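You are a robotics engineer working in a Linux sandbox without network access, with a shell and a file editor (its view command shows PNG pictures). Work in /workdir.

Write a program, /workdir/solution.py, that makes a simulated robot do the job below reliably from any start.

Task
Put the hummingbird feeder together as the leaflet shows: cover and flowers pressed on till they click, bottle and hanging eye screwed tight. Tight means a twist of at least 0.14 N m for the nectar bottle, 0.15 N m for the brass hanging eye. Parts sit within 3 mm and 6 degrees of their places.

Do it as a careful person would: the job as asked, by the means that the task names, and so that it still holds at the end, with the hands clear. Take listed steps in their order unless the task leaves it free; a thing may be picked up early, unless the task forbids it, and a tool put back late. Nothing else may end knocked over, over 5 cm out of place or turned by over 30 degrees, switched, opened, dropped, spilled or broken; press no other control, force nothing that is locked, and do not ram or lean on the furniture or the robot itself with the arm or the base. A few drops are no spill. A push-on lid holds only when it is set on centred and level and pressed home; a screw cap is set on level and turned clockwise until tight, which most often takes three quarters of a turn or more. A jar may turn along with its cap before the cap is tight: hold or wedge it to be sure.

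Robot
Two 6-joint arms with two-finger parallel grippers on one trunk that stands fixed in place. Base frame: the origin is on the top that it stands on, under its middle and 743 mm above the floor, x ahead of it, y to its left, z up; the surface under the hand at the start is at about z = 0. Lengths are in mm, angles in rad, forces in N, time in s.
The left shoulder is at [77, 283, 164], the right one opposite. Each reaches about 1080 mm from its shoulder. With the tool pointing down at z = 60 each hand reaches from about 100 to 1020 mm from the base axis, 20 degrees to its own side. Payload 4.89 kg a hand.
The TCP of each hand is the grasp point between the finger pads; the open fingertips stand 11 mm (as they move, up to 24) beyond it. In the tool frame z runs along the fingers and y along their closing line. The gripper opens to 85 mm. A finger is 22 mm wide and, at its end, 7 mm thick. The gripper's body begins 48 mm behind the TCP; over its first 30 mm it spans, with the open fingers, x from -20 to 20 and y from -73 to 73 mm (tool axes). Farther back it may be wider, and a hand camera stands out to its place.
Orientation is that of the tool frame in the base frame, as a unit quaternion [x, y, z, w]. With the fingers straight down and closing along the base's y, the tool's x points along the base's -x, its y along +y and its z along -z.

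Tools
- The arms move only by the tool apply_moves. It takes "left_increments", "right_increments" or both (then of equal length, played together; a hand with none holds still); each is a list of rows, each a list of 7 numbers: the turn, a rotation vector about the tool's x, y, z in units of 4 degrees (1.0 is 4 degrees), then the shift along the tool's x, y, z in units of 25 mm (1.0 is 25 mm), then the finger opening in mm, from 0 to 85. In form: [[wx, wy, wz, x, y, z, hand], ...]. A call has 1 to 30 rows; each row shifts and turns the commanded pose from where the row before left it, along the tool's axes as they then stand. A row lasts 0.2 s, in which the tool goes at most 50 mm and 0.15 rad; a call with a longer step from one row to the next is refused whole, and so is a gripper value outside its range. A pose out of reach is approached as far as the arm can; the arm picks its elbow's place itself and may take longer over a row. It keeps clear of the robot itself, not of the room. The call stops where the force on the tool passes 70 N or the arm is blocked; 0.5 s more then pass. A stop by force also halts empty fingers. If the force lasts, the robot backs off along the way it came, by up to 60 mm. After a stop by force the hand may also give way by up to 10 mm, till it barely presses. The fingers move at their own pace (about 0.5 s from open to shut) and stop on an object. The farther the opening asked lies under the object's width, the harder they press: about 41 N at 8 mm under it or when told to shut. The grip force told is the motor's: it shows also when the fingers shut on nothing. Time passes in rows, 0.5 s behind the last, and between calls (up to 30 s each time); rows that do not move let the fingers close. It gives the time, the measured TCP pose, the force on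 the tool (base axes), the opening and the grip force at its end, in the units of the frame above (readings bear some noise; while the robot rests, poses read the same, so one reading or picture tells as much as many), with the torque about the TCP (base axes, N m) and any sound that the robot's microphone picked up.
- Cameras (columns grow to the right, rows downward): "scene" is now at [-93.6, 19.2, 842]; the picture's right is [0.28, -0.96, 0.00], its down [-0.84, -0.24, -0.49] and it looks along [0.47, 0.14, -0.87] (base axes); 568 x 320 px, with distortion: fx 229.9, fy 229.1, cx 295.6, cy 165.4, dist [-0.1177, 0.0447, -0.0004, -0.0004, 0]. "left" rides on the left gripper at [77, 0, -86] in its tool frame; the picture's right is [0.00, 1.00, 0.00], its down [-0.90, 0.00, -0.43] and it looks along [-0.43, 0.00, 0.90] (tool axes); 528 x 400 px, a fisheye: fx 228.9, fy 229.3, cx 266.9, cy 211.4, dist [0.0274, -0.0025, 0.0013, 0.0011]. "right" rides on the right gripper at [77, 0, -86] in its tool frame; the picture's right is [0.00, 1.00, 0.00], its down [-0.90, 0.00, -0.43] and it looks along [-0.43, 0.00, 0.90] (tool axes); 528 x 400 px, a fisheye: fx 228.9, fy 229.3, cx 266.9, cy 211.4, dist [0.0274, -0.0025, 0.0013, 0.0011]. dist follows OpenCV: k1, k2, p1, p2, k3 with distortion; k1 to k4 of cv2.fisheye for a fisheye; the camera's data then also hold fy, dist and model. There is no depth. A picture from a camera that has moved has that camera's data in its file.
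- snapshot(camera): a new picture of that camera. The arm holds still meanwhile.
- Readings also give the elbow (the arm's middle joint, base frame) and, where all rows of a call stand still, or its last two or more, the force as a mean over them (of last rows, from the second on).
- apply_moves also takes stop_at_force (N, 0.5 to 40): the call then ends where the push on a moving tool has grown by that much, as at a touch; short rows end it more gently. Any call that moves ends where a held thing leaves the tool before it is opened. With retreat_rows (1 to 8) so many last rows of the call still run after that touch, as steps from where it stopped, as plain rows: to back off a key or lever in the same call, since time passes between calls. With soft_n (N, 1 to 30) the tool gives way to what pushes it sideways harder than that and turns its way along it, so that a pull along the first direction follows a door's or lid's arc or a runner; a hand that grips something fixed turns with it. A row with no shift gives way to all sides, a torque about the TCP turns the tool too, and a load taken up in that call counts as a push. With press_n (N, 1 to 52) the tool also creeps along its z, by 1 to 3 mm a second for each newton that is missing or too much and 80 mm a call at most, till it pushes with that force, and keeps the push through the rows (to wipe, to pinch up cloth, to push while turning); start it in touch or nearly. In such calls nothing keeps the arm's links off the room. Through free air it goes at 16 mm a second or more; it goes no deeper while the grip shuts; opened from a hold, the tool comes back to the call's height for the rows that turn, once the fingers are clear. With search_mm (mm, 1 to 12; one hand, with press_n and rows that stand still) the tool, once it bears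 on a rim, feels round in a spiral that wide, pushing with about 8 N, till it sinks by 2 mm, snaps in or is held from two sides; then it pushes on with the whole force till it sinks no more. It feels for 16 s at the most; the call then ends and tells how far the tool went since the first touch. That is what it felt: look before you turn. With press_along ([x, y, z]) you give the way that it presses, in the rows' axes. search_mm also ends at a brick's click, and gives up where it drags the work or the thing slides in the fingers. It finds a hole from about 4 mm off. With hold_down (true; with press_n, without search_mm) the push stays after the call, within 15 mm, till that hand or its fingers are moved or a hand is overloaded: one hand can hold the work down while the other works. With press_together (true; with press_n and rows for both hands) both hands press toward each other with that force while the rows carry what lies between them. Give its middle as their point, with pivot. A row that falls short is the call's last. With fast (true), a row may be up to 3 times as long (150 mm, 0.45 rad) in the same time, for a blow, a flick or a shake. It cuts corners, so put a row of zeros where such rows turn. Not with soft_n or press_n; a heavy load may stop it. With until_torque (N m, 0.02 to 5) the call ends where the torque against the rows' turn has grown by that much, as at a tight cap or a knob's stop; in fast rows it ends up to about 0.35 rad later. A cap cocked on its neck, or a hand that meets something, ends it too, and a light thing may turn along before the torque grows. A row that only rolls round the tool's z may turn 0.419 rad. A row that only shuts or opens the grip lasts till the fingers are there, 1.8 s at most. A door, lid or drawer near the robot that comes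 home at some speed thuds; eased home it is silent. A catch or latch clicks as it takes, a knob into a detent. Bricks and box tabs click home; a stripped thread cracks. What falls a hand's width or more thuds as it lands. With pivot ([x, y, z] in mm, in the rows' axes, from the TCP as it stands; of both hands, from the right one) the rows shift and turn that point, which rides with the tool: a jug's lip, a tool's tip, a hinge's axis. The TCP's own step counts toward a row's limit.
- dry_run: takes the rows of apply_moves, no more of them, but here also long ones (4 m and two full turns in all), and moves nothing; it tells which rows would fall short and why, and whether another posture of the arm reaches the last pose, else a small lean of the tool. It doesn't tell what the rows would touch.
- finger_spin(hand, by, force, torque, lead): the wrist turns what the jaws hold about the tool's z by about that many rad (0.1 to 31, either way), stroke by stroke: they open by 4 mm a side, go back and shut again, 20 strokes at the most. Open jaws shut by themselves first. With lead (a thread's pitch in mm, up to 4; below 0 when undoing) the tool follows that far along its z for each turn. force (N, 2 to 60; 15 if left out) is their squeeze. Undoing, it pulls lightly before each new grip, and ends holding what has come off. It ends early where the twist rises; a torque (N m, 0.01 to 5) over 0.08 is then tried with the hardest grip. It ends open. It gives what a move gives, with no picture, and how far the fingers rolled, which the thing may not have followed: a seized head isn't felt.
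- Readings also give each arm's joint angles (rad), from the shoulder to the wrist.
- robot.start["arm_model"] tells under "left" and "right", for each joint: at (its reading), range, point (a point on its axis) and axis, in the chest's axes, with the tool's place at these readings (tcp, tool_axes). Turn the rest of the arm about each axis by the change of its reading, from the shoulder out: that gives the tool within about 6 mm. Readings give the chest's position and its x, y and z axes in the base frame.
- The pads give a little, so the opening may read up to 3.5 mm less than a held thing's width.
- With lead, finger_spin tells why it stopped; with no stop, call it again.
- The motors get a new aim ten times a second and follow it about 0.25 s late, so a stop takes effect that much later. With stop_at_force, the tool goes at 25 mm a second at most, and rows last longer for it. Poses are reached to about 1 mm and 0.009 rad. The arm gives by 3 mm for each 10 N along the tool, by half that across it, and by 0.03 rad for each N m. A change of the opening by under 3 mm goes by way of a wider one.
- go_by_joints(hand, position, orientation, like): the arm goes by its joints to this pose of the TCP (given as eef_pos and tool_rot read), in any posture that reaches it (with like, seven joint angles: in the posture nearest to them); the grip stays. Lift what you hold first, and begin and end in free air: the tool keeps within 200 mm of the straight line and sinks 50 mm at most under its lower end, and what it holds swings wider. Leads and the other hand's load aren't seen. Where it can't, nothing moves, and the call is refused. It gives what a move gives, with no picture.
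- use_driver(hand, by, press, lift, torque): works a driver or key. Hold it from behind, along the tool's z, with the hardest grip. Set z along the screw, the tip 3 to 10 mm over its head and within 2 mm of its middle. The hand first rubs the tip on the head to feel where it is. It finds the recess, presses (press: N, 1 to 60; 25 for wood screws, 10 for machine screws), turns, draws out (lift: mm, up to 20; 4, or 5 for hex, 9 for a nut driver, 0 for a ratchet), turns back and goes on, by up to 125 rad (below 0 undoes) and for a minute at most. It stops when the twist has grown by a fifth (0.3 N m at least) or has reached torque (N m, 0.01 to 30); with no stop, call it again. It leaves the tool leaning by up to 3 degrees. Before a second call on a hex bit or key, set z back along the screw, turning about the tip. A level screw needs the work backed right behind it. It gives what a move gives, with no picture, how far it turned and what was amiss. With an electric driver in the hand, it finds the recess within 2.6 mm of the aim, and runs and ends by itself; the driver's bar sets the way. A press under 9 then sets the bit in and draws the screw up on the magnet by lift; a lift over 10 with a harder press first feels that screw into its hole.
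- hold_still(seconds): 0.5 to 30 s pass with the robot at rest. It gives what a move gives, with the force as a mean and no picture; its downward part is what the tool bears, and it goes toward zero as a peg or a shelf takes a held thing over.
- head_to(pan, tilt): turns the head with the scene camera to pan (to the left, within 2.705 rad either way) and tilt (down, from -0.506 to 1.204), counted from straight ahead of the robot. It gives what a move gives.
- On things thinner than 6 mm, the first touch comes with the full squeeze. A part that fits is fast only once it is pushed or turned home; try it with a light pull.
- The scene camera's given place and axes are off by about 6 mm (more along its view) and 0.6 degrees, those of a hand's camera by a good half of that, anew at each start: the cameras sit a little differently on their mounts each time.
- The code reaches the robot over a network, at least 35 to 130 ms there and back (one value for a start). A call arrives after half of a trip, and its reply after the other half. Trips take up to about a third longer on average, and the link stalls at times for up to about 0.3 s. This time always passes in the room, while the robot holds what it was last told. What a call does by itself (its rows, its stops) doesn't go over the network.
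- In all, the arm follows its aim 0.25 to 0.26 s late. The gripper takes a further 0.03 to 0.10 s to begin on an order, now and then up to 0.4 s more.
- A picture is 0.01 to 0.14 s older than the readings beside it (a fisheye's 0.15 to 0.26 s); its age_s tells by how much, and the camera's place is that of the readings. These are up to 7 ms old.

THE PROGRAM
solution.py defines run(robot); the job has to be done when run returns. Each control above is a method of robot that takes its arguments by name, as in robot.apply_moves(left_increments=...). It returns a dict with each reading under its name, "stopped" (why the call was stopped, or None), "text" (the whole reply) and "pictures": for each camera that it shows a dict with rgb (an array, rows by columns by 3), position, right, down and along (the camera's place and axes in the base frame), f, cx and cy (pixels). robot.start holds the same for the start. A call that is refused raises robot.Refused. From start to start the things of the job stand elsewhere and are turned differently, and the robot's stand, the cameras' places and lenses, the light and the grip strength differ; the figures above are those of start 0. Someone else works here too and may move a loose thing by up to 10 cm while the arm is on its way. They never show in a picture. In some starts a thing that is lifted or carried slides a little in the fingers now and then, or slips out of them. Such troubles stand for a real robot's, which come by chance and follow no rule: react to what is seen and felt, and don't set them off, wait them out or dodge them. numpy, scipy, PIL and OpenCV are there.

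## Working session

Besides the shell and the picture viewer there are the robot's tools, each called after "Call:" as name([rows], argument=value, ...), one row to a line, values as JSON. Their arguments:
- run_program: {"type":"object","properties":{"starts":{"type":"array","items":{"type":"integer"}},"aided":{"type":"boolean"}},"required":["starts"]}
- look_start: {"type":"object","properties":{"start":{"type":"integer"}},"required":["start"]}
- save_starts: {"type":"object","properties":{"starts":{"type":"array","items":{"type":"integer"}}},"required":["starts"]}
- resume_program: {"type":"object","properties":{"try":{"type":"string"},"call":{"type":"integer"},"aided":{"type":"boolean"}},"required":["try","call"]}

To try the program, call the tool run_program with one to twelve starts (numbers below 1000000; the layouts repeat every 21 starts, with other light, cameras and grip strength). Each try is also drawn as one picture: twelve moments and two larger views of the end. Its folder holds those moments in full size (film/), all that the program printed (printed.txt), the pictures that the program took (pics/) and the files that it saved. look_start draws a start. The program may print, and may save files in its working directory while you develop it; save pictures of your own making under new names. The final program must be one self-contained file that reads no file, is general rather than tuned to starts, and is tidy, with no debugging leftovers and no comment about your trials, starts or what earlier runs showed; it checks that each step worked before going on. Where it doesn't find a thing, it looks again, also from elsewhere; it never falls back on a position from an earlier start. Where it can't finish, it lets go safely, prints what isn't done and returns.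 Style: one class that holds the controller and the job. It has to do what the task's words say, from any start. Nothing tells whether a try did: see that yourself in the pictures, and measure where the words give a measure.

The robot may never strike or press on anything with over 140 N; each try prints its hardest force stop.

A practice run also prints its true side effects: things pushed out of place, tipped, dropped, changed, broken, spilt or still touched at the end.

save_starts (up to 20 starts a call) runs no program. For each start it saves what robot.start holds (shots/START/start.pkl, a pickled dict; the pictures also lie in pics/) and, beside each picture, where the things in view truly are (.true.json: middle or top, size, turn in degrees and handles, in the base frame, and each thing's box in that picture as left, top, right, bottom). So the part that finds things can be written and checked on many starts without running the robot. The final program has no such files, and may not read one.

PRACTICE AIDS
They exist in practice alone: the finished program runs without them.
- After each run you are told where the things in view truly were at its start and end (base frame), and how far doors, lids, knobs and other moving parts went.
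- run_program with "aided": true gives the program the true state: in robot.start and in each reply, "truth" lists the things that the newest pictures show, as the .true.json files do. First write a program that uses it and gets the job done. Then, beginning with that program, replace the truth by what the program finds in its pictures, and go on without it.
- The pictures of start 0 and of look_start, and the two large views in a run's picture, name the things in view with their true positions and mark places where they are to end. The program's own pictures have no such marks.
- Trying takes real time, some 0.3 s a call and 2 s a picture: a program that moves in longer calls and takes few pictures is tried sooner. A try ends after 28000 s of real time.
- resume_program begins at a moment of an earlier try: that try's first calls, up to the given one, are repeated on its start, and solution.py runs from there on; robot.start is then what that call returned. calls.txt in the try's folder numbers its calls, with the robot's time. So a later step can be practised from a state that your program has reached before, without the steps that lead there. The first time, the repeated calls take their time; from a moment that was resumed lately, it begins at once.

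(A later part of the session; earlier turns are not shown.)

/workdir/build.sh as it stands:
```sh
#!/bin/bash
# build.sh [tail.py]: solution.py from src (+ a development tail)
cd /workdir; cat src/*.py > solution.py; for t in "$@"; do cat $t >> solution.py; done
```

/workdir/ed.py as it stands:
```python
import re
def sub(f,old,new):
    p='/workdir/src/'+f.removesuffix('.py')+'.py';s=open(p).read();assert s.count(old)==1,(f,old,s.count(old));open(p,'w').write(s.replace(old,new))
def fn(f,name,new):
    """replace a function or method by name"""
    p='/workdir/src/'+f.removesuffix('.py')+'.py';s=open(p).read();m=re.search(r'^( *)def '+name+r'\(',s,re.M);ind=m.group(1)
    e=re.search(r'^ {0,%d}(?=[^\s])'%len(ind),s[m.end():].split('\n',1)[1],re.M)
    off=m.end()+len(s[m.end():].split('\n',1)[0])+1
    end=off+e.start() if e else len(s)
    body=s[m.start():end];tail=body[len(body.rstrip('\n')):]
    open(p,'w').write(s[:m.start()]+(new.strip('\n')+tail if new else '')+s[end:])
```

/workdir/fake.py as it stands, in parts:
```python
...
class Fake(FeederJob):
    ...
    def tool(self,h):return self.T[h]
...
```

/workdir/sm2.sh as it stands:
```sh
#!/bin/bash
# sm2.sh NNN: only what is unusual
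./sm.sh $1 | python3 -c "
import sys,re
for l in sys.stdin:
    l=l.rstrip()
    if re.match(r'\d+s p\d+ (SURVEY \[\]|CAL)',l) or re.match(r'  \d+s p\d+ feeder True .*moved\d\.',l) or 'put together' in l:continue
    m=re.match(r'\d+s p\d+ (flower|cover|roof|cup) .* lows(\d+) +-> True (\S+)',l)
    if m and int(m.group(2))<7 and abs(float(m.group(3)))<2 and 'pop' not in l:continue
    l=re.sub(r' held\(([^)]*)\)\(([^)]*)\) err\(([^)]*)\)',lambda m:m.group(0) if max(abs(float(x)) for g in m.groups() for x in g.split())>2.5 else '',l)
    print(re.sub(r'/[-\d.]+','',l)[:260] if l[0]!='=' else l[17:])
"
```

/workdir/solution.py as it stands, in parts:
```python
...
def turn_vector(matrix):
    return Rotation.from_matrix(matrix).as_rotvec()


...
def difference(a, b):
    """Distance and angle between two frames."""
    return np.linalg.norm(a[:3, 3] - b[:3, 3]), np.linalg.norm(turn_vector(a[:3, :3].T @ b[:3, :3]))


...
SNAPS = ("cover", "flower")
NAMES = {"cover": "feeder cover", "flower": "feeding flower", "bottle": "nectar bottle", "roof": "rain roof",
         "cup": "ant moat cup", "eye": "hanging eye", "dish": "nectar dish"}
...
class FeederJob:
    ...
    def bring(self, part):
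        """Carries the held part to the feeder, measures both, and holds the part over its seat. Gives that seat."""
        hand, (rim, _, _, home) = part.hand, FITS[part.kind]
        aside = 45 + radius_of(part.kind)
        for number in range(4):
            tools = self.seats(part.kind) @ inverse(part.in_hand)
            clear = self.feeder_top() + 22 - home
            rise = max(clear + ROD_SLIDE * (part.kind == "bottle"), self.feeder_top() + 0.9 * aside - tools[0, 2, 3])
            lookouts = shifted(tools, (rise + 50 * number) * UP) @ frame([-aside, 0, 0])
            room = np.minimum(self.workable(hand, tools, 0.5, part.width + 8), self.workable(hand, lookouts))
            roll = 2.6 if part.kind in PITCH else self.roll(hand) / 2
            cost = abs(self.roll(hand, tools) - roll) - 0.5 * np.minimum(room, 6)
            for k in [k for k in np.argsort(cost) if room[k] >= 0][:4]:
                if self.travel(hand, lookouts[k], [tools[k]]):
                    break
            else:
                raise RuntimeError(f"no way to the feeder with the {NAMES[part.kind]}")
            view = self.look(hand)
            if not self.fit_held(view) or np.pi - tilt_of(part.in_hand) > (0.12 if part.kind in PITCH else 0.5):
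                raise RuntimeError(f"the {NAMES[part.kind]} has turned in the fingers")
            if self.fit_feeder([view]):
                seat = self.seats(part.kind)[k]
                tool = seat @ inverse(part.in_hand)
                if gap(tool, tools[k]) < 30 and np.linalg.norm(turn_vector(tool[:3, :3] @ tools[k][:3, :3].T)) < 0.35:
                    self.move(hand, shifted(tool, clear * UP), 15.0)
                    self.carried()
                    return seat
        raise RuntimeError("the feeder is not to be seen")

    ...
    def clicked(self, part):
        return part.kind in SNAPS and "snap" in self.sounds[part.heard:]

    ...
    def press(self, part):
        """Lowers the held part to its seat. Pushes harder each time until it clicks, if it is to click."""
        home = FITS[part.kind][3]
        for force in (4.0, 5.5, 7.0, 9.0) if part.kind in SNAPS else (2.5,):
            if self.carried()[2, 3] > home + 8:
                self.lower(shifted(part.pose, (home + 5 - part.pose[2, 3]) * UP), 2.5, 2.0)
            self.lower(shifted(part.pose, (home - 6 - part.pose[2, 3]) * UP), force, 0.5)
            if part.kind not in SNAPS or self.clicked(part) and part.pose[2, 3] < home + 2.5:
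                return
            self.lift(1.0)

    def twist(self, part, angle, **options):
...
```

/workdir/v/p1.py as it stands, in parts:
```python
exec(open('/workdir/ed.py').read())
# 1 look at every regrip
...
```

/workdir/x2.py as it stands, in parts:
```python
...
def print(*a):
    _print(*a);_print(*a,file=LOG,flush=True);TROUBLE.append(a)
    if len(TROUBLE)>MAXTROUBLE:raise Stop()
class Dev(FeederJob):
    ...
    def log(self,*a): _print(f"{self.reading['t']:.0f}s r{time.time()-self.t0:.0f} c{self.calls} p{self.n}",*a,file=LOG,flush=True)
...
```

Call:
run_program(starts=[300,301,302,303,304,305,306,307,308,309,310,311], aided=true)

```text
start 300: the program ran to its end; ended at 804 s after 427 calls; force stops 0; side effects: none; picture: runs/057_start300/film.png
truly, at the start (base frame, mm): nectar dish middle [364.0, 110.0, 15.0], turned -78.0 degrees; copper rain roof middle [206.0, 526.0, 18.0], turned 104.0 degrees; ant moat cup middle [274.0, 286.0, 14.0], turned -104.0 degrees; feeder cover middle [437.0, 369.0, 14.0], turned -166.0 degrees; feeding flower middle [209.0, 241.0, 10.0], turned -107.0 degrees; feeding flower middle [202.0, -103.0, 10.0], turned 71.0 degrees; feeding flower middle [419.0, -78.0, 10.0], turned 133.0 degrees; feeding flower middle [399.0, -138.0, 10.0], turned 84.0 degrees; nectar bottle middle [156.0, 108.0, 96.0], turned -128.0 degrees; brass hanging eye middle [191.0, 183.0, 23.0], turned -167.0 degrees; leaflet middle [669.0, 291.0, 133.0], turned -81.0 degrees; drying block middle [305.0, -115.0, 10.0], turned -90.0 degrees
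truly, at the end (base frame, mm): nectar dish middle [360.0, 114.0, 15.0], turned -106.0 degrees; copper rain roof middle [360.0, 114.0, 174.0], turned 25.0 degrees; ant moat cup middle [360.0, 113.0, 205.0], turned -137.0 degrees; feeder cover middle [360.0, 114.0, 37.0], turned 165.0 degrees; feeding flower middle [316.0, 126.0, 36.0], turned -128.0 degrees; feeding flower middle [372.0, 158.0, 36.0], turned 70.0 degrees; feeding flower middle [348.0, 70.0, 36.0], turned 102.0 degrees; feeding flower middle [405.0, 102.0, 36.0], turned 85.0 degrees; nectar bottle middle [360.0, 114.0, 130.0], turned -23.0 degrees; brass hanging eye middle [360.0, 114.0, 242.0], turned 41.0 degrees
Trying again: the fingers did not shut on the feeding flower
Trying again: the feeding flower is not home yet
The nectar bottle holds against 0.22 N m.
The hanging eye holds against 0.22 N m.
The feeder is put together.

start 301: the program ran to its end; ended at 805 s after 435 calls; force stops 0; side effects: none; picture: runs/057_start301/film.png
truly, at the start (base frame, mm): nectar dish middle [306.0, 135.0, 15.0], turned -90.0 degrees; copper rain roof middle [287.0, 653.0, 18.0], turned -161.0 degrees; ant moat cup middle [109.0, 294.0, 14.0], turned 174.0 degrees; feeder cover middle [327.0, 356.0, 14.0], turned -4.0 degrees; feeding flower middle [287.0, -183.0, 10.0], turned 178.0 degrees; feeding flower middle [389.0, -67.0, 12.0], turned 56.0 degrees; feeding flower middle [380.0, -156.0, 9.0], turned 31.0 degrees; feeding flower middle [425.0, 9.0, 10.0], turned -106.0 degrees; nectar bottle middle [186.0, -37.0, 96.0], turned -21.0 degrees; brass hanging eye middle [351.0, 499.0, 23.0], turned 60.0 degrees; drying block middle [305.0, -65.0, 10.0], turned -90.0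 degrees
truly, at the end (base frame, mm): nectar dish middle [300.0, 133.0, 15.0], turned -117.0 degrees; copper rain roof middle [300.0, 133.0, 174.0], turned 76.0 degrees; ant moat cup middle [300.0, 134.0, 205.0], turned 157.0 degrees; feeder cover middle [300.0, 134.0, 37.0], turned -27.0 degrees; feeding flower middle [259.0, 155.0, 36.0], turned 136.0 degrees; feeding flower middle [279.0, 93.0, 36.0], turned 110.0 degrees; feeding flower middle [341.0, 113.0, 36.0], turned -119.0 degrees; nectar bottle middle [300.0, 134.0, 130.0], turned 116.0 degrees; brass hanging eye middle [300.0, 134.0, 242.0], turned 80.0 degrees
The nectar bottle holds against 0.21 N m.
The hanging eye holds against 0.20 N m.
The feeder is put together.

start 302: the program ran to its end; ended at 681 s after 356 calls; force stops 0; side effects: none; picture: runs/057_start302/film.png
truly, at the start (base frame, mm): nectar dish middle [318.0, 42.0, 15.0], turned -85.0 degrees; copper rain roof middle [285.0, 527.0, 18.0], turned 143.0 degrees; ant moat cup middle [104.0, 223.0, 14.0], turned -161.0 degrees; feeder cover middle [387.0, 240.0, 14.0], turned -158.0 degrees; feeding flower middle [162.0, -204.0, 10.0], turned -109.0 degrees; feeding flower middle [164.0, -50.0, 10.0], turned -133.0 degrees; feeding flower middle [175.0, -127.0, 10.0], turned 43.0 degrees; feeding flower middle [388.0, -133.0, 10.0], turned -156.0 degrees; nectar bottle middle [420.0, -218.0, 96.0], turned 71.0 degrees; brass hanging eye middle [211.0, 280.0, 23.0], turned -90.0 degrees; leaflet middle [634.0, 316.0, 133.0], turned -86.0 degrees
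truly, at the end (base frame, mm): nectar dish middle [321.0, 44.0, 15.0], turned -99.0 degrees; copper rain roof middle [321.0, 44.0, 174.0], turned 40.0 degrees; ant moat cup middle [321.0, 44.0, 205.0], turned 172.0 degrees; feeder cover middle [321.0, 44.0, 37.0], turned 171.0 degrees; feeding flower middle [313.0, -1.0, 36.0], turned -89.0 degrees; feeding flower middle [275.0, 52.0, 36.0], turned -142.0 degrees; feeding flower middle [328.0, 90.0, 36.0], turned 64.0 degrees; feeding flower middle [366.0, 37.0, 36.0], turned -135.0 degrees; nectar bottle middle [321.0, 44.0, 130.0], turned -120.0 degrees; brass hanging eye middle [321.0, 44.0, 242.0], turned -21.0 degrees
The nectar bottle holds against 0.20 N m.
The hanging eye holds against 0.24 N m.
The feeder is put together.

start 303: the program ran to its end; ended at 818 s after 430 calls; force stops 0; side effects: none; picture: runs/057_start303/film.png
truly, at the start (base frame, mm): nectar dish middle [325.0, 149.0, 15.0], turned -90.0 degrees; copper rain roof middle [282.0, 643.0, 18.0], turned -118.0 degrees; ant moat cup middle [183.0, 326.0, 14.0], turned -9.0 degrees; feeder cover middle [378.0, 377.0, 14.0], turned 21.0 degrees; feeding flower middle [456.0, 205.0, 10.0], turned 180.0 degrees; feeding flower middle [402.0, -63.0, 10.0], turned 172.0 degrees; feeding flower middle [343.0, -187.0, 9.0], turned 136.0 degrees; feeding flower middle [197.0, 101.0, 10.0], turned 136.0 degrees; nectar bottle middle [122.0, -124.0, 96.0], turned -145.0 degrees; brass hanging eye middle [181.0, 211.0, 23.0], turned 10.0 degrees; leaflet middle [625.0, 382.0, 133.0], turned -93.0 degrees; drying block middle [305.0, -65.0, 10.0], turned -90.0 degrees
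truly, at the end (base frame, mm): nectar dish middle [321.0, 152.0, 15.0], turned -103.0 degrees; copper rain roof middle [321.0, 153.0, 174.0], turned 125.0 degrees; ant moat cup middle [321.0, 153.0, 205.0], turned -55.0 degrees; feeder cover middle [321.0, 153.0, 37.0], turned -13.0 degrees; feeding flower middle [331.0, 197.0, 36.0], turned 168.0 degrees; feeding flower middle [366.0, 142.0, 36.0], turned 175.0 degrees; feeding flower middle [311.0, 108.0, 36.0], turned 178.0 degrees; feeding flower middle [276.0, 163.0, 36.0], turned -32.0 degrees; nectar bottle middle [321.0, 153.0, 130.0], turned -8.0 degrees; brass hanging eye middle [320.0, 153.0, 242.0], turned 171.0 degrees
Trying again: the fingers did not shut on the feeding flower
The nectar bottle holds against 0.22 N m.
The hanging eye holds against 0.22 N m.
The feeder is put together.

start 304: the program ran to its end; ended at 780 s after 424 calls; force stops 0; side effects: none; picture: runs/057_start304/film.png
truly, at the start (base frame, mm): nectar dish middle [334.0, 184.0, 15.0], turned -88.0 degrees; copper rain roof middle [342.0, 637.0, 18.0], turned -108.0 degrees; ant moat cup middle [93.0, 264.0, 14.0], turned 38.0 degrees; feeder cover middle [244.0, 430.0, 14.0], turned -172.0 degrees; feeding flower middle [195.0, 95.0, 10.0], turned 39.0 degrees; feeding flower middle [203.0, 28.0, 10.0], turned -101.0 degrees; feeding flower middle [452.0, 48.0, 10.0], turned -74.0 degrees; feeding flower middle [200.0, -57.0, 10.0], turned -150.0 degrees; nectar bottle middle [363.0, -217.0, 96.0], turned 151.0 degrees; brass hanging eye middle [387.0, 339.0, 23.0], turned -180.0 degrees; drying block middle [333.0, -104.0, 10.0], turned -101.0 degrees
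truly, at the end (base frame, mm): nectar dish middle [336.0, 186.0, 15.0], turned -94.0 degrees; copper rain roof middle [336.0, 186.0, 174.0], turned 171.0 degrees; ant moat cup middle [336.0, 186.0, 205.0], turned 16.0 degrees; feeder cover middle [336.0, 187.0, 37.0], turned 176.0 degrees; feeding flower middle [381.0, 183.0, 36.0], turned 20.0 degrees; feeding flower middle [339.0, 232.0, 36.0], turned -105.0 degrees; feeding flower middle [332.0, 141.0, 36.0], turned -64.0 degrees; feeding flower middle [290.0, 190.0, 36.0], turned -99.0 degrees; nectar bottle middle [336.0, 187.0, 130.0], turned -34.0 degrees; brass hanging eye middle [336.0, 187.0, 242.0], turned -1.0 degrees
Trying again: the feeding flower slipped out of the fingers
The nectar bottle holds against 0.23 N m.
Trying again: the hanging eye is not home yet
A snap joint has sprung open. Pressing it home again.
The hanging eye holds against 0.21 N m.
The feeder is put together.

start 305: the program ran to its end; ended at 767 s after 410 calls; force stops 0; side effects: none; picture: runs/057_start305/film.png
truly, at the start (base frame, mm): nectar dish middle [281.0, 91.0, 15.0], turned -90.0 degrees; copper rain roof middle [380.0, 576.0, 18.0], turned 56.0 degrees; ant moat cup middle [171.0, 373.0, 14.0], turned 123.0 degrees; feeder cover middle [345.0, 317.0, 14.0], turned -101.0 degrees; feeding flower middle [448.0, 66.0, 10.0], turned 65.0 degrees; feeding flower middle [222.0, -172.0, 10.0], turned 166.0 degrees; feeding flower middle [352.0, -91.0, 10.0], turned 14.0 degrees; feeding flower middle [172.0, -50.0, 10.0], turned -90.0 degrees; nectar bottle middle [500.0, -128.0, 96.0], turned -80.0 degrees; brass hanging eye middle [103.0, 226.0, 23.0], turned 138.0 degrees; leaflet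 middle [630.0, 403.0, 133.0], turned -97.0 degrees; drying block middle [417.0, -127.0, 10.0], turned -110.0 degrees
truly, at the end (base frame, mm): nectar dish middle [275.0, 97.0, 15.0], turned -106.0 degrees; copper rain roof middle [275.0, 98.0, 174.0], turned -40.0 degrees; ant moat cup middle [275.0, 98.0, 205.0], turned 87.0 degrees; feeder cover middle [275.0, 98.0, 37.0], turned -105.0 degrees; feeding flower middle [287.0, 142.0, 36.0], turned 65.0 degrees; feeding flower middle [319.0, 86.0, 36.0], turned -161.0 degrees; feeding flower middle [230.0, 110.0, 36.0], turned 44.0 degrees; feeding flower middle [263.0, 53.0, 36.0], turned -104.0 degrees; nectar bottle middle [275.0, 98.0, 130.0], turned 84.0 degrees; brass hanging eye middle [274.0, 98.0, 242.0], turned 151.0 degrees
The nectar bottle holds against 0.22 N m.
The hanging eye holds against 0.21 N m.
The feeder is put together.

start 306: the program ran to its end; ended at 837 s after 442 calls; force stops 0; side effects: none; picture: runs/057_start306/film.png
truly, at the start (base frame, mm): nectar dish middle [225.0, 140.0, 15.0], turned -6.0 degrees; copper rain roof middle [258.0, 589.0, 18.0], turned 156.0 degrees; ant moat cup middle [430.0, 564.0, 14.0], turned 116.0 degrees; feeder cover middle [301.0, 334.0, 14.0], turned -102.0 degrees; feeding flower middle [204.0, -31.0, 10.0], turned 92.0 degrees; feeding flower middle [293.0, -192.0, 10.0], turned -113.0 degrees; feeding flower middle [425.0, -60.0, 10.0], turned -158.0 degrees; feeding flower middle [204.0, -93.0, 10.0], turned 168.0 degrees; nectar bottle middle [373.0, 87.0, 96.0], turned -163.0 degrees; brass hanging eye middle [509.0, 181.0, 23.0], turned 84.0 degrees; leaflet middle [642.0, 438.0, 133.0], turned -84.0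 degrees; drying block middle [305.0, -65.0, 10.0], turned -90.0 degrees
truly, at the end (base frame, mm): nectar dish middle [227.0, 140.0, 15.0], turned -25.0 degrees; copper rain roof middle [227.0, 140.0, 174.0], turned 84.0 degrees; ant moat cup middle [226.0, 140.0, 205.0], turned 29.0 degrees; feeder cover middle [227.0, 141.0, 37.0], turned -115.0 degrees; feeding flower middle [207.0, 99.0, 36.0], turned 83.0 degrees; feeding flower middle [185.0, 160.0, 36.0], turned -57.0 degrees; feeding flower middle [268.0, 121.0, 36.0], turned -168.0 degrees; nectar bottle middle [227.0, 141.0, 130.0], turned -23.0 degrees; brass hanging eye middle [226.0, 141.0, 242.0], turned 175.0 degrees
Trying again: the feeding flower slipped out of the fingers
The nectar bottle holds against 0.20 N m.
Trying again: the fingers did not shut on the rain roof
The hanging eye holds against 0.20 N m.
The feeder is put together.

start 307: the program ran to its end; ended at 806 s after 442 calls; force stops 0; side effects: none; picture: runs/057_start307/film.png
truly, at the start (base frame, mm): nectar dish middle [331.0, 151.0, 15.0], turned -98.0 degrees; copper rain roof middle [352.0, 649.0, 18.0], turned -150.0 degrees; ant moat cup middle [176.0, 377.0, 14.0], turned 50.0 degrees; feeder cover middle [337.0, 372.0, 14.0], turned 115.0 degrees; feeding flower middle [213.0, -198.0, 10.0], turned 163.0 degrees; feeding flower middle [175.0, 109.0, 10.0], turned -22.0 degrees; feeding flower middle [271.0, -208.0, 10.0], turned 60.0 degrees; feeding flower middle [409.0, -119.0, 10.0], turned 150.0 degrees; nectar bottle middle [165.0, -52.0, 96.0], turned -22.0 degrees; brass hanging eye middle [323.0, 497.0, 23.0], turned 111.0 degrees
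truly, at the end (base frame, mm): nectar dish middle [334.0, 139.0, 15.0], turned -133.0 degrees; copper rain roof middle [334.0, 138.0, 174.0], turned 113.0 degrees; ant moat cup middle [335.0, 138.0, 205.0], turned 6.0 degrees; feeder cover middle [335.0, 139.0, 37.0], turned 46.0 degrees; feeding flower middle [301.0, 171.0, 36.0], turned 164.0 degrees; feeding flower middle [368.0, 107.0, 36.0], turned 62.0 degrees; feeding flower middle [303.0, 106.0, 36.0], turned 136.0 degrees; nectar bottle middle [335.0, 139.0, 130.0], turned 90.0 degrees; brass hanging eye middle [335.0, 139.0, 242.0], turned 83.0 degrees
The nectar bottle holds against 0.20 N m.
The hanging eye holds against 0.21 N m.
The feeder is put together.

start 308: the program ran to its end; ended at 673 s after 355 calls; force stops 0; side effects: none; picture: runs/057_start308/film.png
truly, at the start (base frame, mm): nectar dish middle [253.0, 121.0, 15.0], turned 44.0 degrees; copper rain roof middle [-108.0, -119.0, 18.0], turned -65.0 degrees; ant moat cup middle [96.0, -238.0, 14.0], turned 167.0 degrees; feeder cover middle [153.0, -80.0, 14.0], turned -43.0 degrees; feeding flower middle [321.0, 361.0, 10.0], turned -142.0 degrees; feeding flower middle [494.0, 334.0, 10.0], turned -127.0 degrees; feeding flower middle [182.0, 250.0, 10.0], turned -121.0 degrees; feeding flower middle [332.0, 4.0, 10.0], turned 106.0 degrees; nectar bottle middle [463.0, 81.0, 96.0], turned 166.0 degrees; brass hanging eye middle [117.0, 21.0, 23.0], turned 53.0 degrees; drying block middle [396.0, 262.0, 10.0], turned 45.0 degrees
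truly, at the end (base frame, mm): nectar dish middle [250.0, 122.0, 15.0], turned 27.0 degrees; copper rain roof middle [249.0, 121.0, 174.0], turned -119.0 degrees; ant moat cup middle [250.0, 121.0, 205.0], turned -96.0 degrees; feeder cover middle [249.0, 121.0, 37.0], turned -63.0 degrees; feeding flower middle [290.0, 143.0, 36.0], turned -160.0 degrees; feeding flower middle [228.0, 162.0, 36.0], turned -100.0 degrees; feeding flower middle [270.0, 81.0, 36.0], turned 176.0 degrees; feeding flower middle [209.0, 100.0, 36.0], turned 104.0 degrees; nectar bottle middle [249.0, 121.0, 130.0], turned -41.0 degrees; brass hanging eye middle [249.0, 121.0, 242.0], turned -180.0 degrees
The nectar bottle holds against 0.21 N m.
The hanging eye holds against 0.22 N m.
The feeder is put together.

start 309: the program ran to its end; ended at 662 s after 352 calls; force stops 0; side effects: none; picture: runs/057_start309/film.png
truly, at the start (base frame, mm): nectar dish middle [260.0, 30.0, 15.0], turned 142.0 degrees; copper rain roof middle [-163.0, -289.0, 18.0], turned 141.0 degrees; ant moat cup middle [233.0, -179.0, 14.0], turned 33.0 degrees; feeder cover middle [78.0, -121.0, 14.0], turned 45.0 degrees; feeding flower middle [525.0, 138.0, 10.0], turned 14.0 degrees; feeding flower middle [319.0, 206.0, 10.0], turned 98.0 degrees; feeding flower middle [361.0, 251.0, 10.0], turned 118.0 degrees; feeding flower middle [298.0, 274.0, 10.0], turned 75.0 degrees; nectar bottle middle [422.0, -68.0, 96.0], turned 32.0 degrees; brass hanging eye middle [107.0, -11.0, 23.0], turned 148.0 degrees; drying block middle [407.0, 189.0, 10.0], turned 44.0 degrees
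truly, at the end (base frame, mm): nectar dish middle [261.0, 31.0, 15.0], turned 137.0 degrees; copper rain roof middle [262.0, 31.0, 174.0], turned 79.0 degrees; ant moat cup middle [262.0, 31.0, 205.0], turned 60.0 degrees; feeder cover middle [262.0, 31.0, 37.0], turned 46.0 degrees; feeding flower middle [295.0, -1.0, 36.0], turned -30.0 degrees; feeding flower middle [228.0, 62.0, 36.0], turned 56.0 degrees; feeding flower middle [293.0, 64.0, 36.0], turned 75.0 degrees; feeding flower middle [230.0, -3.0, 36.0], turned 61.0 degrees; nectar bottle middle [262.0, 31.0, 130.0], turned -161.0 degrees; brass hanging eye middle [261.0, 31.0, 242.0], turned 166.0 degrees
The nectar bottle holds against 0.23 N m.
The hanging eye holds against 0.21 N m.
The feeder is put together.

start 310: the program ran to its end; ended at 769 s after 410 calls; force stops 0; side effects: none; picture: runs/057_start310/film.png
truly, at the start (base frame, mm): nectar dish middle [271.0, 154.0, 15.0], turned 94.0 degrees; copper rain roof middle [242.0, 495.0, 18.0], turned 87.0 degrees; ant moat cup middle [473.0, 290.0, 14.0], turned 101.0 degrees; feeder cover middle [305.0, 340.0, 14.0], turned -90.0 degrees; feeding flower middle [434.0, 163.0, 10.0], turned 140.0 degrees; feeding flower middle [258.0, -159.0, 12.0], turned 134.0 degrees; feeding flower middle [434.0, 110.0, 10.0], turned -39.0 degrees; feeding flower middle [170.0, -74.0, 10.0], turned 26.0 degrees; nectar bottle middle [456.0, -64.0, 96.0], turned 101.0 degrees; brass hanging eye middle [126.0, 260.0, 23.0], turned -140.0 degrees; leaflet middle [657.0, 361.0, 133.0], turned -86.0 degrees; drying block middle [335.0, -59.0, 10.0], turned -96.0 degrees
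truly, at the end (base frame, mm): nectar dish middle [269.0, 158.0, 15.0], turned 59.0 degrees; copper rain roof middle [269.0, 159.0, 174.0], turned 47.0 degrees; ant moat cup middle [269.0, 159.0, 205.0], turned 79.0 degrees; feeder cover middle [269.0, 158.0, 37.0], turned -120.0 degrees; feeding flower middle [246.0, 118.0, 36.0], turned 110.0 degrees; feeding flower middle [229.0, 181.0, 36.0], turned 118.0 degrees; feeding flower middle [292.0, 198.0, 36.0], turned -55.0 degrees; feeding flower middle [308.0, 135.0, 36.0], turned -4.0 degrees; nectar bottle middle [269.0, 158.0, 130.0], turned -124.0 degrees; brass hanging eye middle [269.0, 158.0, 242.0], turned -31.0 degrees
The nectar bottle holds against 0.20 N m.
The hanging eye holds against 0.22 N m.
The feeder is put together.

start 311: the program ran to its end; ended at 779 s after 435 calls; force stops 0; side effects: none; picture: runs/057_start311/film.png
truly, at the start (base frame, mm): nectar dish middle [302.0, 158.0, 15.0], turned 87.0 degrees; copper rain roof middle [210.0, 519.0, 18.0], turned 4.0 degrees; ant moat cup middle [122.0, 187.0, 14.0], turned 113.0 degrees; feeder cover middle [305.0, 341.0, 14.0], turned 84.0 degrees; feeding flower middle [323.0, -192.0, 10.0], turned 43.0 degrees; feeding flower middle [420.0, -23.0, 10.0], turned -159.0 degrees; feeding flower middle [202.0, -183.0, 10.0], turned -62.0 degrees; feeding flower middle [205.0, -63.0, 10.0], turned -54.0 degrees; nectar bottle middle [454.0, 169.0, 96.0], turned 53.0 degrees; brass hanging eye middle [329.0, 480.0, 23.0], turned -139.0 degrees; leaflet middle [587.0, 459.0, 133.0], turned -96.0 degrees; drying block middle [305.0, -65.0, 10.0], turned -90.0 degrees
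truly, at the end (base frame, mm): nectar dish middle [299.0, 160.0, 15.0], turned 57.0 degrees; copper rain roof middle [299.0, 160.0, 174.0], turned -91.0 degrees; ant moat cup middle [299.0, 160.0, 205.0], turned 75.0 degrees; feeder cover middle [299.0, 160.0, 37.0], turned 58.0 degrees; feeding flower middle [260.0, 184.0, 36.0], turned 42.0 degrees; feeding flower middle [338.0, 135.0, 36.0], turned -10.0 degrees; feeding flower middle [274.0, 121.0, 36.0], turned -71.0 degrees; nectar bottle middle [299.0, 160.0, 130.0], turned -173.0 degrees; brass hanging eye middle [299.0, 159.0, 242.0], turned -106.0 degrees
Trying again: the fingers did not shut on the feeding flower
The nectar bottle holds against 0.21 N m.
The hanging eye holds against 0.21 N m.
The feeder is put together.
```

```bash
cd /workdir && cp -r src v/src057 && ./sm2.sh 057 | grep -v "holds against\|bottle r w5\| eye . w[56].. lean0\|feeder True" | cut -c1-200; grep -n -B12 -A12 "pop" runs/057_start304/log.txt | cut -c1-130 | head -40
```

```text
057_start300
  !! Trying again: the fingers did not shut on the feeding flower
146s p23 flower r w27.2 lean0 held(-0.3 0.1 -3.4)(0.0 0.0 -0.0) err(0.8 0.2 -1.1) t1 lows5  -> True 2.0 @178
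  !! Trying again: the feeding flower is not home yet
  276s p36 rec flower 1 True (458.5 -40.7 3.1) tilt51 moved53.6 err(-0.3 0.3 0.6) t51
294s p38 flower r w27.5 lean25 t50 PUT flower (517.1 -43.3 0.0) tilt0
392s p49 roof l w24.7 lean11 t0 PUT roof (436.9 369.2 -0.2) tilt0
057_start301
166s p26 flower r w27.6 lean44 t85 PUT flower (495.7 26.2 0.3) tilt0
242s p34 flower r w27.9 lean25 t51 PUT flower (496.0 26.3 0.3) tilt0
555s p60 cup r w47.4 lean23 t0 PUT cup (90.3 195.6 0.8) tilt0
057_start302
057_start303
  !! Trying again: the fingers did not shut on the feeding flower
  129s p21 rec flower 1 True (468.3 214.3 3.1) tilt51 moved15.3 err(5.9 4.7 -0.4) t0
  133s p22 rec flower 2 True (455.5 204.9 -0.0) tilt0 moved15.9 err(-0.5 -0.1 0.2) t0
183s p27 flower r w26.3 lean0 t0 ['snap'] lows2  -> True 2.2 @206
231s p32 flower r w27.8 lean25 t51 PUT flower (481.5 -4.8 -0.1) tilt0
  307s p38 rec flower 1 False (197.1 101.7 0.0) tilt0 moved0.0 err(4.1 -76.3 1.3) t51
  310s p39 rec flower 1 True (190.8 171.9 3.1) tilt51 moved70.5 err(-0.7 1.7 0.6) t51
330s p41 flower r w28.0 lean3 t52 PUT flower (147.3 102.2 0.6) tilt0
057_start304
246s p33 flower r w27.4 lean0
  251s p33 STOP stopped in row 8 (right hand): the held thing left the tool; the commanded pose is now the measured one
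  !! Trying again: the feeding flower slipped out of the fingers
  257s p34 rec flower 1 True (168.6 -42.3 3.1) tilt51 moved119.4 err(0.5 -0.4 0.6) t51
274s p36 flower r w27.7 lean3 t51 PUT flower (155.9 139.1 -0.0) tilt0
  !! Trying again: the hanging eye is not home yet
  !! A snap joint has sprung open. Pressing it home again. ['snap']
  627s p65 NOTE poke right 4 False
057_start305
321s p39 cup r w47.7 lean23 t0 PUT cup (233.1 271.0 0.8) tilt0
057_start306
254s p33 flower r w27.2 lean0
  257s p33 STOP stopped in row 8 (right hand): the held thing left the tool; the commanded pose is now the measured one
  !! Trying again: the feeding flower slipped out of the fingers
  264s p34 rec flower 1 True (231.6 -177.0 20.5) tilt180 moved63.5 err(0.6 1.0 0.3) t180
282s p36 flower r w26.2 lean43 t180 PUT flower (420.1 -68.8 14.8) tilt91
322s p40 flower r w27.4 lean25 t51 PUT flower (421.8 -70.1 1.0) tilt0
  !! Trying again: the fingers did not shut on the rain roof
  550s p59 rec roof 1 False (258.4 588.0 -0.0) tilt0 moved0.0 err(-48.6 -70.0 -0.8) t0
  553s p60 rec roof 1 False (258.4 588.0 -0.0) tilt0 moved0.0 err(-48.6 -70.0 -0.8) t0
  558s p61 rec roof 1 True (306.0 656.9 -0.0) tilt0 moved83.7 err(-1.0 -1.1 -0.8) t0
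057_start307
305s p37 cup r w47.8 lean23 t0 PUT cup (111.5 148.3 1.8) tilt0
057_start308
268s p35 eye r w6.0 lean11 t3 dyaw-1 PUT eye (363.0 -70.1 -0.2) tilt0
057_start309
268s p35 eye r w5.6 lean23 t0 dyaw0 PUT eye (372.6 -160.4 0.4) tilt0
057_start310
242s p34 flower r w27.3 lean9 t85 PUT flower (227.0 -14.4 13.5) tilt90
310s p42 flower l w27.7 lean44 held(2.8 0.0 -0.8)(-0.0 -0.0 0.0) err(-0.4 -0.1 3.0) t85 PUT flower (170.4 -73.1 0.3) tilt0
392s p49 roof r w25.3 lean11 t0 PUT roof (271.8 375.1 -0.0) tilt0
057_start311
  !! Trying again: the fingers did not shut on the feeding flower
  264s p34 rec flower 1 True (209.1 -128.1 3.1) tilt51 moved55.5 err(0.2 0.6 0.6) t51
284s p36 flower r w27.4 lean25 t51 PUT flower (458.3 1.4 0.9) tilt0
390s p47 roof l w23.8 lean11 t0 PUT roof (359.3 369.6 1.2) tilt0
126-546s r696 c297 p59   low f2.5 (334.7 187.8 216.2)  (-1.3 -0.1 -0.3)
127-549s r701 c298 p59   low f2.5 (334.7 187.8 196.0)  (0.3 0.5 -0.4)
128-552s r705 c299 p59   low f2.5 (334.7 188.2 190.4) stop (0.4 0.0 0.0)
129-558s r712 c303 p60  feeder True (333.9 186.9) moved0.2 err(0.9 -0.1 -0.6) t0 dyaw0 rod(334.3 187.7)
130-558s r712 c303 p60 INSPECT cup True -0.4 err(0.5 -0.3 0.1) t0 [('dish', -91.0), ('cover', 179.0)]
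131-563s r718 c305 p61  rec eye 1 True (387.8 338.9 0.0) tilt0 moved1.3 err(0.8 -0.1 -1.4) t0 dyaw1
132-566s r721 c309 p62  rec eye 2 True (387.6 339.1 0.0) tilt0 moved0.3 err(0.6 0.1 -1.4) t0 dyaw1
133-574s r728 c313 p62 GRIP eye right w5.9 lean0 roll-1.0 (0.2 0.0 12.6)
134-587s r746 c317 p63  held eye shift (0.2 -0.0 0.2) deg (0.0 0.0 0.1) err(-0.4 -0.8 -1.7) t0 dyaw0
135-587s r746 c317 p63  feeder True (332.8 186.9) moved1.1 err(-0.2 -0.1 -0.6) t0 dyaw0 rod(333.3 187.6)
136-589s r748 c318 p63 FEEL eye (333.3 187.6 219.5)
137-595s r756 c322 p63   low f2.5 (337.2 188.1 225.9) stop (0.6 -0.7 1.2)
138:600s r763 c327 p63 HEARD ['pop']
139-600s r763 c327 p63   low f2.5 (333.3 187.0 222.8) stop (0.4 -0.8 -2.6)
140-609s r771 c331 p64  feeder True (333.7 186.5) moved1.0 err(-0.3 -0.5 -0.6) t0 dyaw1 rod(334.1 186.9)
141-609s r771 c331 p64 INSPECT eye True 3.6 err(0.2 0.2 -1.3) t0 dyaw1 [('dish', -91.0), ('cover', 179.0)]
142-Trying again: the hanging eye is not home yet
143-A snap joint has sprung open. Pressing it home again.
144-612s r774 c333 p65  feeder True (333.9 186.6) moved0.2 err(-0.1 -0.4 -0.6) t0 dyaw0 rod(333.8 186.9)
145-624s r783 c338 p65 HEARD ['snap']
146-627s r785 c340 p65 NOTE poke right 4 False
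147-634s r793 c344 p66  feeder True (334.2 185.9) moved0.7 err(0.2 -1.1 -0.6) t0 dyaw1 rod(334.2 186.4)
148-642s r800 c348 p66 GRIP eye right w6.0 lean0 roll-0.4 (-0.5 0.0 13.1)
149-646s r809 c349 p66   tw 2.32 roll-2.75 T0.02 (334.2 186.5 222.6) (-1.5 -2.8 2.6) 
150-648s r811 c350 p66   tw 0.00 roll-2.75 T-0.02 (333.7 185.8 222.4) (-0.4 0.2 4.7)
```

```bash
cd /workdir && python3 - <<'E'
import glob,re,collections
import numpy as np
H=dict(cover=23,flower=25,roof=156,cup=191.5);Z=collections.defaultdict(list)
for f in sorted(glob.glob('runs/05[57]*/log.txt')+glob.glob('runs/04[3-6]*/log.txt')+glob.glob('runs/03[78]*/log.txt')):
    last=None;n=0
    for l in open(f):
        if ' low f' in l:last=l
        m=re.search(r'INSPECT (\w+) (\w+) (\S+)',l)
        if m and m.group(1) in H and last:
            z=float(re.search(r'\((\S+) (\S+) (\S+)\)',last).group(3))-H[m.group(1)];Z[m.group(1)].append(z)
            if 'stop' not in last:print(f[5:18],m.group(0),round(z,1))
            last=None
for k in Z:print(k,len(Z[k]),np.percentile(Z[k],[0,2,50,98,100]).round(1))
E
for s in 301 306 307 311; do grep -c "INSPECT flower True .* err" runs/057_start$s/log.txt; done; sed -n '/def mount/,/def free_hand/p' src/g4_job.py | tail -20
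```

```text
cover 68 [-0.7 -0.7  0.   0.6  3.4]
flower 212 [-3.8 -1.4  0.2  1.8  2.8]
roof 52 [-0.4 -0.3  0.5  1.9  6.1]
cup 52 [-3.5 -1.9 -0.5  0.2  0.4]
4
4
4
4
        else:
            self.grip_again(part)
        if kind in PITCH:
            taken = self.screw(part)
        else:
            self.press(part)
            taken = kind not in SNAPS or self.clicked(part)
        leeway = 2.0 if not self.clicked(part) else 5.0 if part.pose[2, 3] < FITS[kind][3] + 2.5 else 3.0
        part.opening = part.width + 8 if kind == "flower" else part.opening
        self.let_go()
        if not self.inspect(part):
            raise RuntimeError(f"the {NAMES[kind]} did not stay on")
        part.fast = (taken or kind in SNAPS and not fresh) and part.pose[2, 3] < FITS[kind][3] + leeway
        if not part.fast:
            raise RuntimeError(f"the {NAMES[kind]} is not home yet")
        if not taken:
            print(f"The {NAMES[kind]} looks home, but was not heard to click.")
        part.pose[2, 3] = FITS[kind][3]

    def free_hand(self, anywhere):
```

```bash
cd /workdir && python3 - <<'E'
exec(open('/workdir/ed.py').read())
sub('g4_job','''force, 0.5)
            if part.kind not in SNAPS or''','''force, 0.5)
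            if not (self.reading["stopped"] or self.clicked(part)):
                part.seated = False
                raise RuntimeError(f"the {NAMES[part.kind]} did not come to rest on the feeder")
            if part.kind not in SNAPS or''')
sub('g4_job','np.linalg.norm(turn_vector(tool[:3, :3] @ tools[k][:3, :3].T)) < 0.35','difference(tool, tools[k])[1] < 0.35')
E
./build.sh; awk 'length>128{print FILENAME": "FNR": "length}' src/*.py; python3 - <<'E'
import ast,re
s=open('/workdir/solution.py').read();t=ast.parse(s)
names=[n.name for n in ast.walk(t) if isinstance(n,ast.FunctionDef)]+[x.id for n in t.body if isinstance(n,ast.Assign) for x in ast.walk(n.targets[0]) if isinstance(x,ast.Name)]
print([n for n in names if len(re.findall(r'\b'+n+r'\b',s))<2], re.findall(r'open\(|pickle|truth|start \d',s))
E
export OMP_NUM_THREADS=1; python3 fake.py 4 | cut -c1-200; diff <(cat v/src048/*.py) solution.py | grep -c '^>'; sed -n '/def effort/,/def find/p;/def hover/,/def grip(/p' src/g3_handling.py | head -5
```

```text
['__init__'] []
4 t786 cpu17 coR flR11 flR43 >(117,166) flR2 >(138,226) flR32 h0 >(190,214) flR flL flL11 roR11 h-0 >(181,248) boR roR cuR eyR
116
    def effort(self, part, hand, grasps, opening):
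        """What these grasps cost an arm: the more, the farther its wrist has to roll and the nearer the other arm comes."""
        poses, roll = np.concatenate([grasps, grasps @ frame(-HOVER * UP)]), self.roll(hand, grasps)
        room = self.room(hand, poses, -50.0, opening).reshape(2, -1).min(0)
        for tool_z in [tool_z for each, tool_z in part.shunned if each == hand]:
```

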